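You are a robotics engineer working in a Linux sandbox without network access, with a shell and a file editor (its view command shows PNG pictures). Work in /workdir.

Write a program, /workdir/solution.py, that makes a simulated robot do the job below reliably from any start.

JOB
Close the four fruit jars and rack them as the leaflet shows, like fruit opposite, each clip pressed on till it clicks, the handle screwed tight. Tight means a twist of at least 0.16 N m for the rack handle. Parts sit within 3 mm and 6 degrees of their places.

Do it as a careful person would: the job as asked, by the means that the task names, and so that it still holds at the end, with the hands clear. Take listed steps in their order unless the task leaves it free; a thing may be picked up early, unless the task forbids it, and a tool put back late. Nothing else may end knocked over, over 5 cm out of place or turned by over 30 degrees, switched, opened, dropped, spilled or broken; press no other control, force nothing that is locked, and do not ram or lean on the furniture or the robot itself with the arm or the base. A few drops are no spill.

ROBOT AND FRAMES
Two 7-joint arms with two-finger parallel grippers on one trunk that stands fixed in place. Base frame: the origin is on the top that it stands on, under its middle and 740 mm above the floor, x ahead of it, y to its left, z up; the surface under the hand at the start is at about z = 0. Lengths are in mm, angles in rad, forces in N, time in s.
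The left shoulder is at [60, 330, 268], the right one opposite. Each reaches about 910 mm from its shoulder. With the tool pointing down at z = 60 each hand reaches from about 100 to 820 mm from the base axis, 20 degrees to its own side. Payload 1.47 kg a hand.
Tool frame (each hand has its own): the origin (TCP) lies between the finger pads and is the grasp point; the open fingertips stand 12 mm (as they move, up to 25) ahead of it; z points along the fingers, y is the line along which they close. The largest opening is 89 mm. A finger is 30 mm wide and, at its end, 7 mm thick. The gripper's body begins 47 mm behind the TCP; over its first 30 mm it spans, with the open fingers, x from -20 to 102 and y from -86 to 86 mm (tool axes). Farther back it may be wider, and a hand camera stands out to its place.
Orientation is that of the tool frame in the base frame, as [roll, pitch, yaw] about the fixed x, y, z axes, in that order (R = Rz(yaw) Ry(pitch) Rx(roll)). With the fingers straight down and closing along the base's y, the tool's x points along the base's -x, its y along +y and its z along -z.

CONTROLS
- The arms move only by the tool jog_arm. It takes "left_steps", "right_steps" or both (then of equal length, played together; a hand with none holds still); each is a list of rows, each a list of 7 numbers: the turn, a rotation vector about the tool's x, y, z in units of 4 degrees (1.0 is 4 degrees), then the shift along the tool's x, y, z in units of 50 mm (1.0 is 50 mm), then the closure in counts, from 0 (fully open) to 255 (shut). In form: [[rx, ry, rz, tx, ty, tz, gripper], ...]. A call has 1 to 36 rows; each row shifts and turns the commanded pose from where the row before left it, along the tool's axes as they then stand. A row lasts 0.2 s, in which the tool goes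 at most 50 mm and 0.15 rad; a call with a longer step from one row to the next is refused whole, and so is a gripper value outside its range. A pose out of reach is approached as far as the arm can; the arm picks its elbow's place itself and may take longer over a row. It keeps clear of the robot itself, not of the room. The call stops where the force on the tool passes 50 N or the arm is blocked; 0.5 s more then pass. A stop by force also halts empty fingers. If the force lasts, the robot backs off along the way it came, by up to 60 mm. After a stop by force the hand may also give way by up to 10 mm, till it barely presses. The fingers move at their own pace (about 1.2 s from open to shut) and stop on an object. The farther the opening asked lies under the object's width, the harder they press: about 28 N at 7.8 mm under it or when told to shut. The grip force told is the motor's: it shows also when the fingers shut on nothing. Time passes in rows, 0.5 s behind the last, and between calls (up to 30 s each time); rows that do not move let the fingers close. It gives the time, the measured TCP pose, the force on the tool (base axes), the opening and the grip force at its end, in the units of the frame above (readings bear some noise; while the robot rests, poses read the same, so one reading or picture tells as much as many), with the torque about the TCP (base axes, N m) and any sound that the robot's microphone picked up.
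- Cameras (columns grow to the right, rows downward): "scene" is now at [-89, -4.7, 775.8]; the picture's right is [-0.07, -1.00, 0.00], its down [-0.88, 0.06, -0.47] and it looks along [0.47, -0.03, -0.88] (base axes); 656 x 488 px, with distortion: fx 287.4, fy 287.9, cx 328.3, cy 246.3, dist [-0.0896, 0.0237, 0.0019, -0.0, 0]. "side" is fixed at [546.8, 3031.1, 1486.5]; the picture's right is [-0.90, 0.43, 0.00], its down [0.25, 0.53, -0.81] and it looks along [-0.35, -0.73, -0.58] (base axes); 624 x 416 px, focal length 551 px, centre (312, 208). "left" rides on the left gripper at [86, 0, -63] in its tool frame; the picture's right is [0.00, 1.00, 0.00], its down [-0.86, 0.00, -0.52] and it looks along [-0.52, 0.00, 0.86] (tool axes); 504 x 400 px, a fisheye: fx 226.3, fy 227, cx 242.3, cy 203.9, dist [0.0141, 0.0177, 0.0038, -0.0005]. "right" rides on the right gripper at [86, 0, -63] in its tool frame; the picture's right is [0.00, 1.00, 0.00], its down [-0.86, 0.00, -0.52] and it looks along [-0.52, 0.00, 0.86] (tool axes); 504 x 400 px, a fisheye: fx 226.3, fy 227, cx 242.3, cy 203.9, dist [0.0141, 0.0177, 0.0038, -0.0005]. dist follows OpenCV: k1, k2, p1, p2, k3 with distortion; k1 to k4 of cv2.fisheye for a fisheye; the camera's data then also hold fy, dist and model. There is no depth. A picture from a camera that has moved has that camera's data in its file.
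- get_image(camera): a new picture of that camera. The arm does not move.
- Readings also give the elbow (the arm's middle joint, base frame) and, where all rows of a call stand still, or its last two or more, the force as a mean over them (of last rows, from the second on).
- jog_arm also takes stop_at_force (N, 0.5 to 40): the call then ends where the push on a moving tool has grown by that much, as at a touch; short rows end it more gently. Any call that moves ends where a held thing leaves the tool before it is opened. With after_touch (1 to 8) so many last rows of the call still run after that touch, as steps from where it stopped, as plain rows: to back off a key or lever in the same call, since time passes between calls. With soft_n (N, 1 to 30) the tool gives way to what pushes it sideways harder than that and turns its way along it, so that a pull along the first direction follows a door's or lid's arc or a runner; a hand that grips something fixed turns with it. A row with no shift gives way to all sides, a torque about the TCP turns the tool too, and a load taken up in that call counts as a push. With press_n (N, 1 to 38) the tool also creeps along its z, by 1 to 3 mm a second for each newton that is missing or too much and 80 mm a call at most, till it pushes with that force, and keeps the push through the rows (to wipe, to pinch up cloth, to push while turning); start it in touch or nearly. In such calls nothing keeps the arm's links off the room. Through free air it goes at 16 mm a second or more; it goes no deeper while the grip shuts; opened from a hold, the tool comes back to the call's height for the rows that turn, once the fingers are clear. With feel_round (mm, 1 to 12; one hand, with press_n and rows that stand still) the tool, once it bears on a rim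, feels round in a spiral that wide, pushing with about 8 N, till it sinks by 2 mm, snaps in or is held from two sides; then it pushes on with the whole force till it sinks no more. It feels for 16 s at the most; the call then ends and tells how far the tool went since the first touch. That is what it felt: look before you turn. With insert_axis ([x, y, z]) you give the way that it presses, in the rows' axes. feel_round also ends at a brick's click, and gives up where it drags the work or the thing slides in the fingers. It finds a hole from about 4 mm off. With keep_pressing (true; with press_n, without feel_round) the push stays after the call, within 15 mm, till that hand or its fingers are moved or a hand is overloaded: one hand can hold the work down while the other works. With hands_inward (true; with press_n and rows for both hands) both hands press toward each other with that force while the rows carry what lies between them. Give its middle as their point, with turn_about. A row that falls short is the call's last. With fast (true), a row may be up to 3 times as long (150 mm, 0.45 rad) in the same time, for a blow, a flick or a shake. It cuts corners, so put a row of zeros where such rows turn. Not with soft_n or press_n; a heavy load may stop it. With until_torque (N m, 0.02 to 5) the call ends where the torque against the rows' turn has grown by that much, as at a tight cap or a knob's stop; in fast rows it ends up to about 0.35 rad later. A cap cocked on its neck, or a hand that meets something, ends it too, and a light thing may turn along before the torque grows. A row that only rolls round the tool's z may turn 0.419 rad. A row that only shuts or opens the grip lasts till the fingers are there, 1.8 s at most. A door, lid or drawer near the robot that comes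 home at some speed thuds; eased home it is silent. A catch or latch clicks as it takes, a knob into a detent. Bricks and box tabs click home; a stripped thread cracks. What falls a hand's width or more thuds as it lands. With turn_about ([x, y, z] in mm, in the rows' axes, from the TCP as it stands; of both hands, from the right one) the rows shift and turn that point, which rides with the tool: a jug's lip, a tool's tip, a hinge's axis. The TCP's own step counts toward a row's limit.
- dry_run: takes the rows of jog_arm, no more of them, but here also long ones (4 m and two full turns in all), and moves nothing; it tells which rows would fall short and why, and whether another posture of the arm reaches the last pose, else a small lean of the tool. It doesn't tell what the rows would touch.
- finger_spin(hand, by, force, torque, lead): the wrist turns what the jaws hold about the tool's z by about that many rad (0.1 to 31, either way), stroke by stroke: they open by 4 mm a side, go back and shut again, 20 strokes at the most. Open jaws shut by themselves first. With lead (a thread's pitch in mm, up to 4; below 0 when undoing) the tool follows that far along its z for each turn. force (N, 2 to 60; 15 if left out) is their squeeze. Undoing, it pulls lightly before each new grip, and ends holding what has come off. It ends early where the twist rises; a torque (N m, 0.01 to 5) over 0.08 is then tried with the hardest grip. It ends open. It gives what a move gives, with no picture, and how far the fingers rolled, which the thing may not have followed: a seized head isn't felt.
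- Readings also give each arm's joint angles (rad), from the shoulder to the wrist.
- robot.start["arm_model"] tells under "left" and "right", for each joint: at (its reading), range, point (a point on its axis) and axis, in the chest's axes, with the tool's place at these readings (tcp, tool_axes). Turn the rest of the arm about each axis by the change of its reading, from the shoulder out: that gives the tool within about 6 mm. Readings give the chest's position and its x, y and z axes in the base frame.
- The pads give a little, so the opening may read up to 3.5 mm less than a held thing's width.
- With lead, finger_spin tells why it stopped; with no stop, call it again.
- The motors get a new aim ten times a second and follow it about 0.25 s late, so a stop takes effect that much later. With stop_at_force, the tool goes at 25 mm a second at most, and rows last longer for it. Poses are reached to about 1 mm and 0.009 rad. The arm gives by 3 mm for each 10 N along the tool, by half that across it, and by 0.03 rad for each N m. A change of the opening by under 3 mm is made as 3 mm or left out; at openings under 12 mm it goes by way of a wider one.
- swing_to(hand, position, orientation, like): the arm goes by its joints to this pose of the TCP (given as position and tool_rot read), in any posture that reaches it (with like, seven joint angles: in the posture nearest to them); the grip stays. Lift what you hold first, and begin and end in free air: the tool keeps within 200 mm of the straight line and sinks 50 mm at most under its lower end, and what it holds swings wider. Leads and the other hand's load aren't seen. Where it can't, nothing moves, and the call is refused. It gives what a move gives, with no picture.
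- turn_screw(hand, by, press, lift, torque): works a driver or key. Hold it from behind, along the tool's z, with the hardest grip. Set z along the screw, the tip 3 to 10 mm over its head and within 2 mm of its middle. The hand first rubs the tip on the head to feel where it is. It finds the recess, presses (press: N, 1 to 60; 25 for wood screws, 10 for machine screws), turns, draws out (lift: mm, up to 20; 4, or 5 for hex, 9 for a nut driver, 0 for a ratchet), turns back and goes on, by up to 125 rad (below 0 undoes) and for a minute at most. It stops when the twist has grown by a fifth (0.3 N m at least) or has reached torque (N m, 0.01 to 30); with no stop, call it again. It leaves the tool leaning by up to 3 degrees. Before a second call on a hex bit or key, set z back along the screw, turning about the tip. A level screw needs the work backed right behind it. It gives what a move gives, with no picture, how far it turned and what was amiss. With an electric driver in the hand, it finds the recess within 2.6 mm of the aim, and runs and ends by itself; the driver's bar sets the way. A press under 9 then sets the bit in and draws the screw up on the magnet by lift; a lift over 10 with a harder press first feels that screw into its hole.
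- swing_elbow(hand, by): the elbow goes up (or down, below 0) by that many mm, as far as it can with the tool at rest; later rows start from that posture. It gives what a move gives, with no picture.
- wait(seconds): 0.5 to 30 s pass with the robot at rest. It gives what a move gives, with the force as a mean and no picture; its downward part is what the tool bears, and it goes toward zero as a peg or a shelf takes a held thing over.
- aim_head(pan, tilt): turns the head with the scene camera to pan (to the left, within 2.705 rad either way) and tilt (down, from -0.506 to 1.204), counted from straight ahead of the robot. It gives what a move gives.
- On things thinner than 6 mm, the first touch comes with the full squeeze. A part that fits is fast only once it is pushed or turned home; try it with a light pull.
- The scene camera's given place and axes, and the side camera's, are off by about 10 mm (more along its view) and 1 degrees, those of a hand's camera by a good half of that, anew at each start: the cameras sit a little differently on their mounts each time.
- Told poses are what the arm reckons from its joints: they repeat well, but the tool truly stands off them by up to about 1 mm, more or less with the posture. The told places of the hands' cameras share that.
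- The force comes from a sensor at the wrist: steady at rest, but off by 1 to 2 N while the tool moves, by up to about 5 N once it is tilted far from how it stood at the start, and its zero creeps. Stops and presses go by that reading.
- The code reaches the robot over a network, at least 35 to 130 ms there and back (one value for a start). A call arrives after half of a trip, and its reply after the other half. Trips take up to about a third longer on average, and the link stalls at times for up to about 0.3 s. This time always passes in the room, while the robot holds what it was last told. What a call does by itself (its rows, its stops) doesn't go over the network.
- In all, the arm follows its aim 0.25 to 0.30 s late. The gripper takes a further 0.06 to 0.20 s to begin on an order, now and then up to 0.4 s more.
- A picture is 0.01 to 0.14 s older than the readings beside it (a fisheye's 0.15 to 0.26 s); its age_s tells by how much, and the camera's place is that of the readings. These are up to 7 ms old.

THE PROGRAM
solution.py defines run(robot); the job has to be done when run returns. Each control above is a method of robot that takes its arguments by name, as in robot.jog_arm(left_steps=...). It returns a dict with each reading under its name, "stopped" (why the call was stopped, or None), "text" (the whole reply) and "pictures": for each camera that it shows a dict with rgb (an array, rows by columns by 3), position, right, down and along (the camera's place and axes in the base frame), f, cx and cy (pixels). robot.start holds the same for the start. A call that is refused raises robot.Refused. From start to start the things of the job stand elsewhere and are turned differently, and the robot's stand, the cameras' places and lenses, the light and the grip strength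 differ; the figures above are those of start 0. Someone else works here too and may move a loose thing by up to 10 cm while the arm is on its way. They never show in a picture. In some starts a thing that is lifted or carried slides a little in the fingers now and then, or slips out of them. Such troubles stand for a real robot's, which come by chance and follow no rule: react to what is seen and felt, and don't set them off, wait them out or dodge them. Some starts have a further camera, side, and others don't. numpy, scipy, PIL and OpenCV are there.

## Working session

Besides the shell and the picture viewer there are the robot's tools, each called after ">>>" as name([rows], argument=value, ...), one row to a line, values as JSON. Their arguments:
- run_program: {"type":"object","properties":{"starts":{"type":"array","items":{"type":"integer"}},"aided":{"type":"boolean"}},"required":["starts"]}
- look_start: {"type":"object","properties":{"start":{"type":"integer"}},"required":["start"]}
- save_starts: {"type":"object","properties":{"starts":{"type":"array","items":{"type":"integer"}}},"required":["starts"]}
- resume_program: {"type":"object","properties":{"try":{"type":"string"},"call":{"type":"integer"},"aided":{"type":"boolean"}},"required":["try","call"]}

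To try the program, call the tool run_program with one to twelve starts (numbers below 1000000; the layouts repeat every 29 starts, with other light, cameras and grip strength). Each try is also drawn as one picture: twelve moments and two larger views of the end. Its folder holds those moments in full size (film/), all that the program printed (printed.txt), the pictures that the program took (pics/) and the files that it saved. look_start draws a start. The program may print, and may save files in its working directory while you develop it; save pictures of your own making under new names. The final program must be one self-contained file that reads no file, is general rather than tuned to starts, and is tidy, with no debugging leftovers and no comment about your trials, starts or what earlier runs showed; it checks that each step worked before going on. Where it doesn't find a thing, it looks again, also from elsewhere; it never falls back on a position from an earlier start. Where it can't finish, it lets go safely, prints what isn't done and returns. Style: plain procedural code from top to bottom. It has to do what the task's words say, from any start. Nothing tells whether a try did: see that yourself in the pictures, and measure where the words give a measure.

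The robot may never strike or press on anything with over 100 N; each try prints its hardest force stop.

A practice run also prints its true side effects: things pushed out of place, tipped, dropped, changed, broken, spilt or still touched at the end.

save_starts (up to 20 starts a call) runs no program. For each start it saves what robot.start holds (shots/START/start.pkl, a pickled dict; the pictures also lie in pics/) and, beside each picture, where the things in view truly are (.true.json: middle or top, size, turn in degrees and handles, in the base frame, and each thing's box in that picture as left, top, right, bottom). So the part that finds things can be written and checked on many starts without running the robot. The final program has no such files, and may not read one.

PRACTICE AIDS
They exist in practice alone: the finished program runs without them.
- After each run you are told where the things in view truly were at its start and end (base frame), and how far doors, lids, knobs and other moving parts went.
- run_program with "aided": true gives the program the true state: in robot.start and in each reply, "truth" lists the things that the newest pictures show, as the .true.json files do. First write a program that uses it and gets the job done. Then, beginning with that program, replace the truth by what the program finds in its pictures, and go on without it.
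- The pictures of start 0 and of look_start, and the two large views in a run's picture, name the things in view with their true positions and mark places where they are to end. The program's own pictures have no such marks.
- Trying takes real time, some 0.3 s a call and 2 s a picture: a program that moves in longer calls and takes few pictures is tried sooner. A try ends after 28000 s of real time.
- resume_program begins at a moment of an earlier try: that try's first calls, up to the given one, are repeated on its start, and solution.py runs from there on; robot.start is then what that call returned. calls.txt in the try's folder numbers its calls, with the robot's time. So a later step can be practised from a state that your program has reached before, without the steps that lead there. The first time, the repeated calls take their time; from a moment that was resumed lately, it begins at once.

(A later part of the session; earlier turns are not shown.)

View /workdir/v/a.png

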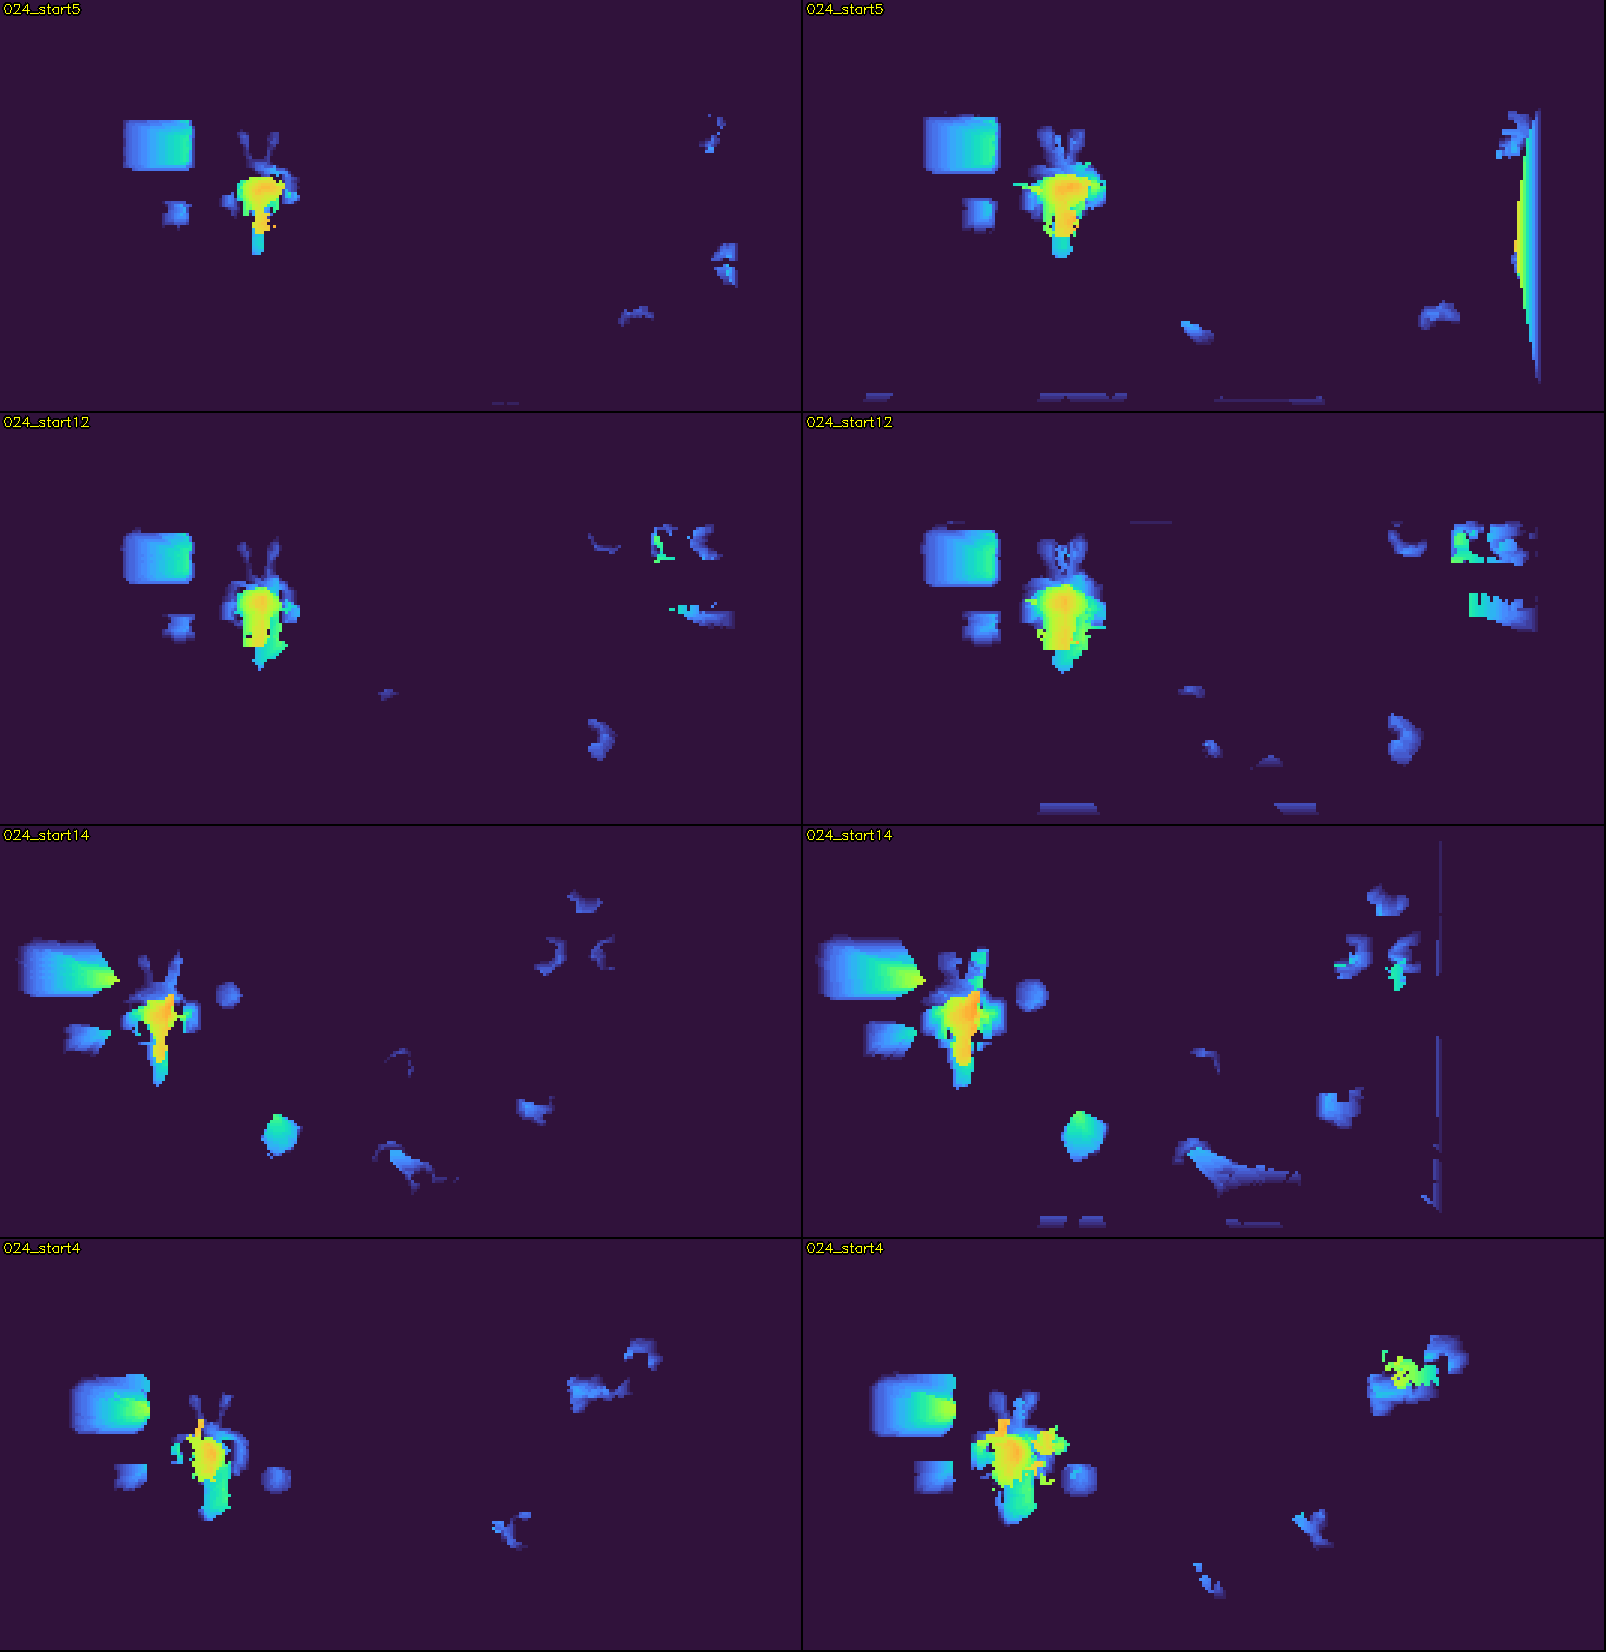

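```bash
cd /workdir && ls && wc -l src/*.py
```

```text
c0.npy
cal1.py
cam.py
dbg1.py
dev.py
kin.py
log.py
m1.py
m2.py
m3.py
m4.py
m5.py
m6.py
mont.py
pics
runs
shots
solution.py
src
start0
summ.py
t1.py
t2.py
t3.py
t4.py
t5.py
t6.py
t7.py
t8.py
v
x1.py
x10.py
x11.py
x12.py
x13.py
x14.py
x2.py
x3.py
x4.py
x5.py
x6.py
x7.py
x8.py
x9.py
xlib.py
xw.py
  413 src/p1_motion.py
  156 src/p2_camera.py
  166 src/p3_room.py
  331 src/p4_parts.py
   75 src/p5_survey.py
 1141 total
```

```bash
cd /workdir && cat src/p1_motion.py
```

```text
"""Close four fruit jars and rack them: jars, rings, lids, clips, then the handle.

Lengths are in mm and forces in N. A pose is a pair (position, rotation matrix).
"""
import cv2
import numpy as np
from scipy import ndimage
from scipy.optimize import least_squares
from scipy.spatial.transform import Rotation

HANDS = ("left", "right")
UP = np.array([0.0, 0.0, 1.0])
DOWN = np.diag([-1.0, 1.0, -1.0])
OPEN = 88.8
CAMERA_AT = np.array([86.0, 0.0, -63.0])
SIGHT_LINE = np.array([-0.342, 0.0, 0.9397])  # from the camera, clear of the fingers
LENS_EDGE = 0.47  # cosine of the widest angle at which a hand's camera is of use
MAST = np.array([(20 - 0.15 * z, 0, z, 55) for z in range(10, 850, 70)], float)
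WALL_GAP = 18.0  # the wall stands at least this far off the bench's edge
STAND_DEPTH = 195.0  # from the leaflets' feet to the bench's back edge
LEAFLET_LEAN, LEAFLET_TOP = np.radians(20), 325.0
FIXED_POSTS = np.array([(60, 330, 66, 12), (60, 330, 52, 190), (60, -330, 66, 12), (60, -330, 52, 190),
                        (0, 0, 60, 200)], float)
CLUTTER_AREA, CELL = ((-60, 760), (-850, 750)), 6.0
HANDLE_LENGTH = 134.6  # from its foot to the middle of its bar

SOCKETS = np.array([(44, 44, 8), (-44, 44, 8), (-44, -44, 8), (44, -44, 8)], float)
HOLES = np.array([s + (x, y, 0) for s in SOCKETS for x, y in ((0, 0), (14, 0), (0, 14), (-14, 0), (0, -14))])

state = {}  # the robot, its last reading, and per hand: model, aim, opening, load, camera
world = {}  # what has been seen: walls, obstacles, the rack and the parts


class Trouble(Exception):
    """A step did not work out; the caller may look again and retry."""


# ---------------------------------------------------------------- geometry

def turn(axis, degrees):
    return Rotation.from_rotvec(np.asarray(axis, float) * np.radians(degrees)).as_matrix()


def unit(v):
    return v / (np.linalg.norm(v, axis=-1, keepdims=True) + 1e-12)


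def heading(degrees):
    return np.array([np.cos(np.radians(degrees)), np.sin(np.radians(degrees)), 0.0])


def bearing(v):
    return float(np.degrees(np.arctan2(v[1], v[0])))


def at_height(p, z):
    return np.array([p[0], p[1], z], float)


def apart(p, q):
    return float(np.hypot(p[0] - q[0], p[1] - q[1]))


def angle_between(r0, r1):
    return float(np.degrees(Rotation.from_matrix(r0.T @ r1).magnitude()))


def tip_reach(width):
    """How far the fingertips stand ahead of the TCP at this opening."""
    return float(np.interp(width, [0, 6, 16, 26, 37, 47, 58, 68, 78, 89],
                           [23.9, 24.3, 24.8, 24.6, 23.9, 23.0, 21.2, 18.8, 15.8, 11.8]))


# ---------------------------------------------------------------- kinematics

def load_arm(start, hand):
    model = start["arm_model"][hand]
    chest = np.array(start["chest position"])
    axes = unit(np.array(model["axis"]))
    cross = np.array([np.cross(np.eye(3), axis) for axis in axes])
    return {"at": np.array(model["at"]), "range": np.array(model["range"]), "axes": axes,
            "points": np.array(model["point"]) + chest, "cross": cross, "cross2": cross @ cross,
            "tcp": np.array(model["tcp"]) + chest, "side": float(np.sign(axes[0, 2])),
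            "tool": Rotation.from_matrix(np.array(model["tool_axes"]).T).as_matrix()}


def forward(hand, q):
    """Tool positions, tool rotations, joint points and joint axes for rows of joint angles."""
    arm = state[hand]["arm"]
    change = (np.atleast_2d(q) - arm["at"])[:, :, None, None]
    n = len(change)
    rot, shift = np.tile(np.eye(3), (n, 1, 1)), np.zeros((n, 3))
    points, axes = np.empty((n, 7, 3)), np.empty((n, 7, 3))
    for j in range(7):
        points[:, j] = rot @ arm["points"][j] + shift
        axes[:, j] = rot @ arm["axes"][j]
        rot = rot @ (np.eye(3) + np.sin(change[:, j]) * arm["cross"][j]
                     + (1 - np.cos(change[:, j])) * arm["cross2"][j])
        shift = points[:, j] - rot @ arm["points"][j]
    return rot @ arm["tcp"] + shift, rot @ arm["tool"], points, axes


def inverse(hand, p, r, q, steps=25):
    """Joint angles for the poses (p, r) from the guesses q; the third joint keeps its guess."""
    q = np.array(np.atleast_2d(q), float)
    for _ in range(steps):
        now_p, now_r, points, axes = forward(hand, q)
        twist = Rotation.from_matrix(r @ now_r.transpose(0, 2, 1)).as_rotvec()
        error = np.concatenate([(p - now_p) / 300, twist], 1)
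        jac = np.concatenate([np.cross(axes, now_p[:, None] - points) / 300, axes], 2)
        jac[:, 2] = 0
        gram = jac.transpose(0, 2, 1) @ jac + 3e-4 * np.eye(6)
        step = (jac @ np.linalg.solve(gram, error[..., None]))[..., 0]
        q += step * np.minimum(1, 0.5 / (np.abs(step).max(1, keepdims=True) + 1e-9))
    q[:, ::2] = (q[:, ::2] + np.pi) % (2 * np.pi) - np.pi
    return q, (np.abs(error).max(1) < 2e-3) & (limit_margin(hand, q) > 0.1)


def limit_margin(hand, q):
    limits = state[hand]["arm"]["range"]
    return np.minimum(q - limits[:, 0], limits[:, 1] - q).min(-1)


def postures(hand, p, r):
    """Elbow-up postures for the poses (p, r): their joint angles and the pose each belongs to."""
    arm = state[hand]["arm"]
    wrist = p - 250 * r[:, :, 2] - arm["points"][0]
    facing = arm["side"] * np.arctan2(wrist[:, 1], wrist[:, 0])
    styles = [(0.0, roll) for roll in (0.0, 1.6, -1.6, 3.0)] + [(s, 0.0) for s in (0.5, -0.5, 1.0, -1.0)]
    guesses = np.array([[a - 0.8 * swivel, -0.2, swivel, 2.0, roll, 1.0 if abs(roll) < 2 else -0.8, 0.0]
                        for a in facing for swivel, roll in styles])
    index = np.repeat(np.arange(len(p)), len(styles))
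    _, now_r, _, axes = forward(hand, guesses)
    twist = Rotation.from_matrix(r[index] @ now_r.transpose(0, 2, 1)).as_rotvec()
    guesses[:, 6] = (twist * axes[:, 6]).sum(1)
    q, good = inverse(hand, p[index], r[index], guesses)
    good &= (q[:, 3] > 0.55) & (np.abs(q[:, 0]) < 2.5)
    return q[good], index[good]


def awkwardness(hand, q):
    """A cost that is small for plain postures away from the joints' ends and full stretch."""
    return (0.5 * np.abs(q[:, 2]) + 0.3 * np.abs(q[:, 4]) + 4 * np.maximum(0, 0.45 - limit_margin(hand, q))
            + 2 * np.maximum(0, 1.0 - q[:, 3]) + np.maximum(0, 0.3 - q[:, 5]))


# ---------------------------------------------------------------- clearance

def hand_balls(width):
    """The gripper and its camera as balls (x, y, z, radius) in the tool frame."""
    tip, y = tip_reach(width), width / 2
    balls = [(0, 0, -150, 42), (0, 0, -112, 40), (86, 0, -72, 22), (48, 0, -92, 16), (0, 0, -67, 21)]
    for s in (-1, 1):
        balls += [(x, s * (y + 3.5), tip - back, 4) for x in (-11, 0, 11) for back in (4, 13)]
        balls += [(x, s * (y + 6), tip - 28, 7) for x in (-8, 8)]
        balls += [(0, s * (y + 10), tip - 46, 15), (0, s * (44 + y / 2), -62, 20), (0, s * 30, -80, 26)]
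    return np.array(balls, float)


def place_balls(balls, p, r):
    centres = p[:, None] + np.einsum("nij,kj->nki", r, balls[:, :3])
    return centres, balls[:, 3]


def arm_balls(hand, q):
    """The arm's links as balls, from the shoulder to the wrist, and the tool poses."""
    p, r, points, axes = forward(hand, q)
    side = state[hand]["arm"]["side"]
    shoulder, elbow, wrist, flange = points[:, 1], points[:, 3], points[:, 5], points[:, 6]
    upper, fore, z = axes[:, 2] * side, axes[:, 4] * side, r[:, :, 2]
    a2, a4, a6 = axes[:, 1] * side, axes[:, 3] * side, axes[:, 5] * side
    root = wrist - 342.5 * fore
    balls = [(shoulder, 56), (shoulder + 85 * a2, 56), (shoulder + 85 * a2 + 80 * upper, 56),
             (shoulder + 25 * a2 + 135 * upper, 56), (shoulder + 190 * upper, 50),
             (shoulder + 250 * upper, 54), (elbow, 56), (elbow - 85 * a4, 56),
             (root + 70 * fore - 75 * a4, 56), (root + 120 * fore - 10 * a4, 54), (root + 180 * fore, 46),
             (root + 235 * fore, 44), (root + 285 * fore - 60 * a6, 34), (wrist - 60 * a6, 42), (wrist, 48),
             (flange - 125 * z, 40), (flange - 90 * z, 47), (flange - 45 * z, 44)]
    return np.stack([c for c, _ in balls], 1), np.array([size for _, size in balls], float), p, r


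def gap_to_room(centres, radii, skip=()):
    """Per row, the least gap from the balls to the walls, the leaflets, the clutter and the parts."""
    parts = [part for part in world["parts"] if not any(part is skipped for skipped in skip)]
    cells = (centres - (CLUTTER_AREA[0][0], CLUTTER_AREA[1][0], 0)) / CELL
    gap = ndimage.map_coordinates(world["clutter"], cells.transpose(2, 0, 1), order=1, mode="nearest")
    for planes in world["solids"] + [planes for part in parts for planes in solids_of(part)]:
        gap = np.minimum(gap, (centres @ planes[:, :3].T - planes[:, 3]).max(-1))
    for posts in [FIXED_POSTS[:2], FIXED_POSTS[2:4], FIXED_POSTS[4:]] + [np.array(posts_of(part)) for part in parts]:
        extent = np.ptp(posts[:, :2], axis=0).max() + posts[:, 2].max()
        near = ((np.abs(centres[..., :2] - posts[0, :2]).max(-1) < extent + radii + 40)
                & (centres[..., 2] < posts[:, 3].max() + radii + 40))
        points = centres[near][:, None]
        side = np.hypot(points[..., 0] - posts[:, 0], points[..., 1] - posts[:, 1]) - posts[:, 2]
        above = points[..., 2] - posts[:, 3]
        outside = np.hypot(np.maximum(side, 0), np.maximum(above, 0))
        gap[near] = np.minimum(gap[near], (outside + np.minimum(np.maximum(side, above), 0)).min(1))
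    return np.minimum((gap - radii).min(1), 40)


def gap_between(centres, radii, others, other_radii):
    distance = np.linalg.norm(centres[:, :, None] - others[..., None, :, :], axis=-1)
    return (distance - radii[:, None] - other_radii).min((1, 2))


def hand_gap(p, r, width, skip=()):
    """The gripper's gap to the room and the bench; only the fingers may come down to the bench."""
    centres, radii = place_balls(hand_balls(width), p, r)
    floor = (centres[:, :, 2] - radii)[:, radii > 10].min(1)
    return np.minimum(gap_to_room(centres, radii, skip), floor)


def arm_gap(hand, q):
    """The gap of the arm's links to the room, and of arm and gripper to the rest of the robot."""
    centres, radii, p, r = arm_balls(hand, q)
    gap = np.minimum(gap_to_room(centres[:, 2:], radii[2:]), (centres[:, 4:, 2] - radii[4:]).min(1)) - 8
    balls = hand_balls(60)
    grip, grip_radii = place_balls(balls[balls[:, 3] > 10], p, r)
    whole, whole_radii = np.concatenate([centres[:, 2:], grip], 1), np.r_[radii[2:], grip_radii]
    gap = np.minimum(gap, gap_between(whole[:, 10:], whole_radii[10:], centres[:, :5], radii[:5]) - 8)
    gap = np.minimum(gap, gap_between(grip, grip_radii, centres[:, 5:12], radii[5:12]))
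    links, link_radii, other_p, other_r = arm_balls(other(hand), joints(other(hand)))
    fingers, finger_radii = place_balls(balls[balls[:, 3] > 10], other_p, other_r)
    rest = np.concatenate([links[0], fingers[0], MAST[2:, :3]])
    return np.minimum(gap, gap_between(whole, whole_radii, rest, np.r_[link_radii, finger_radii, MAST[2:, 3]]) - 25)


def travel_gap(hand, q):
    """The least gap of arm, gripper and load at each posture; negative too where a load would tip."""
    p, r, _, _ = forward(hand, q)
    load = state[hand]["load"]
    balls = hand_balls(reading(hand, "grip_width"))
    balls = np.concatenate([balls[balls[:, 3] > 5], [[0, 0, 12, 16]]] + ([load["balls"]] if load else []))
    centres, radii = place_balls(balls, p, r)
    gap = np.minimum(gap_to_room(centres, radii), (centres[:, :, 2] - radii).min(1))
    if load and load["level"]:
        gap = np.minimum(gap, (-r[:, 2, 2] - np.cos(np.radians(9))) * 3000)
    return np.minimum(gap, arm_gap(hand, q))


# ---------------------------------------------------------------- moving

def command(name, **arguments):
    try:
        reply = getattr(state["robot"], name)(**arguments)
    except state["robot"].Refused as refusal:
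        raise Trouble(f"{name} was refused: {refusal}") from None
    if "left_position" in reply:
        state["reading"] = reply
    return reply


def reading(hand, name):
    return state["reading"][f"{hand}_{name}"]


def joints(hand):
    return np.array(reading(hand, "joint angles"))


def pose(hand):
    return np.array(reading(hand, "position")), Rotation.from_euler("xyz", reading(hand, "tool_rot")).as_matrix()


def counts(width):
    return float(np.clip(255 * (1 - width / OPEN), 0, 255))


def grip(hand, width):
    """Drive the fingers to this opening (0: the hardest grip) and return the opening they reach."""
    state[hand]["opening"] = width
    reply = command("jog_arm", **{f"{hand}_steps": [[0, 0, 0, 0, 0, 0, counts(width)]]})
    if reply["stopped"]:
        state[hand]["aim"] = pose(hand)
    return reading(hand, "grip_width")


def glide(hand, p, r=None, step=25.0, **options):
    """Move the tool on a straight line; returns the reply, whose "stopped" tells of a touch."""
    p0, r0 = state[hand]["aim"]
    r = r0 if r is None else r
    twist = Rotation.from_matrix(r0.T @ r).as_rotvec()
    n = int(np.clip(np.ceil(max(np.linalg.norm(p - p0) / step, np.linalg.norm(twist) / 0.1)), 1, 36))
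    rows = [[*(np.degrees(twist / n) / 4).tolist(),
             *((p - p0) @ r0 @ Rotation.from_rotvec(twist * i / n).as_matrix() / n / 50).tolist(),
             counts(state[hand]["opening"])] for i in range(n)]
    reply = command("jog_arm", **{f"{hand}_steps": rows}, **options)
    short = "out of reach" in reply["text"]
    state[hand]["aim"] = pose(hand) if reply["stopped"] or short else (np.array(p, float), r)
    if short and np.linalg.norm(pose(hand)[0] - p) > 3 and not reply["stopped"]:
        raise Trouble("the arm falls short")
    return reply


def settle(hand, p, r=None):
    """Go to a nearby pose in free air, and take out what the readings say is left over."""
    if glide(hand, p, r)["stopped"]:
        raise Trouble("the hand met something")
    for _ in range(2):
        error = p - pose(hand)[0]
        if np.linalg.norm(error) > 0.35:
            glide(hand, state[hand]["aim"][0] + error)


def feel(hand, p, force):
    """Move slowly to p, stopping at a touch of about that force; tells whether there was one."""
    return bool(glide(hand, p, step=2.0, stop_at_force=force)["stopped"])


def line_of(q0, q1):
    return np.linspace(q0, q1, int(np.abs(q1 - q0).max() / 0.07) + 3)


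def free_legs(hand, legs, floors):
    """Which straight legs in joint space keep their distance; near tight ends less is asked."""
    lines = [line_of(a, b) for a, b in legs]
    q = np.concatenate(lines)
    wanted = np.full(len(q), 22.0)
    for end, gap in floors:
        wanted = np.minimum(wanted, gap - 2 + 25 * np.abs(q - end)[:, :6].max(1))
    bad = travel_gap(hand, q) < wanted
    return np.array([not part.any() for part in np.split(bad, np.cumsum([len(line) for line in lines])[:-1])])


def find_route(hand, goal):
    """Postures that lead to the goal: straight, else by way of one or two raised postures."""
    start = joints(hand)
    floors = list(zip((start, goal), travel_gap(hand, np.array([start, goal]))))
    if free_legs(hand, [(start, goal)], floors)[0]:
        return [goal]
    random = np.random.default_rng(0)
    for spread in (0.15, 0.4, 0.8):
        share = random.uniform(0, 1, (60, 7))
        share[:30] = share[:30, :1].round()
        via = start + share * (goal - start)
        p, r, _, _ = forward(hand, via)
        p += random.normal(0, 150 * spread, p.shape) + UP * random.uniform(20, 200, (60, 1))
        if state[hand]["load"] and state[hand]["load"]["level"]:
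            r = np.array([turn(UP, bearing(-x)) @ DOWN for x in r[:, :, 0]])
        via[:, 2] += random.normal(0, spread, 60)
        via, good = inverse(hand, p, r, via, 15)
        via = via[good & (travel_gap(hand, via) > 25)]
        if not len(via):
            continue
        firsts = via[free_legs(hand, [(start, v) for v in via], floors)]
        lasts = via[free_legs(hand, [(v, goal) for v in via], floors)]
        length = lambda a, b: np.abs(a - start).sum() + np.abs(b - a).sum() + np.abs(goal - b).sum()
        pairs = sorted(((a, b) for a in firsts for b in lasts), key=lambda pair: length(*pair))[:60]
        if pairs:
            for (a, b), free in zip(pairs, free_legs(hand, pairs, floors)):
                if free:
                    return [a, goal] if np.allclose(a, b) else [a, b, goal]
    raise Trouble("no clear way for the arm")


def travel(hand, goal, p, r):
    """Swing the arm through free air into the posture goal, which holds the tool at (p, r)."""
    stops = [joints(hand)]
    for q in find_route(hand, goal):
        reach = np.abs(q - stops[-1]) / [0.9, 0.7, 0.9, 0.9, 1.5, 1.2, 2.6]
        stops += list(np.linspace(stops[-1], q, int(reach.max()) + 2)[1:])
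    places, turns, _, _ = forward(hand, np.array(stops))
    places[-1], turns[-1] = p, r
    for q, place, rot in list(zip(stops, places, turns))[1:]:
        reply = command("swing_to", hand=hand, position=place.tolist(), like=q.tolist(),
                        orientation=Rotation.from_matrix(rot).as_euler("xyz").tolist())
        state[hand]["aim"] = pose(hand) if reply["stopped"] else (place, rot)
        if reply["stopped"]:
            raise Trouble(reply["stopped"])


def rank_poses(hand, options, width, skip=(), least=1.0, most=40):
    """Sort out the options that the arm can take up; the best come first.

    An option holds the working pose "p", "r", the way "back" from it to where the hand hovers,
    and a "cost". Those returned also hold the hovering posture "q", and a cost raised by
    tight gaps and awkward postures.
    """
    p, r, back = (np.array([o[key] for o in options]) for key in ("p", "r", "back"))
    gap = np.min([hand_gap(p + share * back, r, width, skip) for share in (0, 0.15, 0.5, 1)], 0)
    cost = np.array([o["cost"] for o in options]) + 12 / (np.maximum(gap, 0) + 2)
    order = [i for i in np.argsort(cost) if gap[i] >= least]
    ranked = []
    for first in range(0, min(len(order), 6 * most), most):
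        chosen = np.array(order[first:first + most])
        low, index = postures(hand, p[chosen], r[chosen])
        if not len(low):
            continue
        index = chosen[index]
        high, good = inverse(hand, p[index] + back[index], r[index], low, 12)
        room = np.minimum(arm_gap(hand, low), arm_gap(hand, high))
        total = (cost[index] + np.maximum(awkwardness(hand, low), awkwardness(hand, high))
                 + 10 / (np.maximum(room, 0) + 5) + 0.06 * np.abs(high - joints(hand)).sum(1))
        good &= (room > 0) & (np.abs(high - low).max(1) < 1.0)
        ranked += [{**options[index[k]], "q": high[k], "cost": total[k], "gap": gap[index[k]], "number": index[k]}
                   for k in np.flatnonzero(good)]
        if len({o["number"] for o in ranked}) >= 6:
            break
    return sorted(ranked, key=lambda o: o["cost"])


def hover_at(hand, ranked, what):
    """Travel to the hovering pose of the first option that works, and return that option."""
    reason = "out of reach"
    for option in ranked[:6]:
        try:
            travel(hand, option["q"], option["p"] + option["back"], option["r"])
            return option
        except Trouble as trouble:
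            reason = str(trouble)
            if "held thing" in reason:
                raise
    raise Trouble(f"can't get to {what}: {reason}")
```

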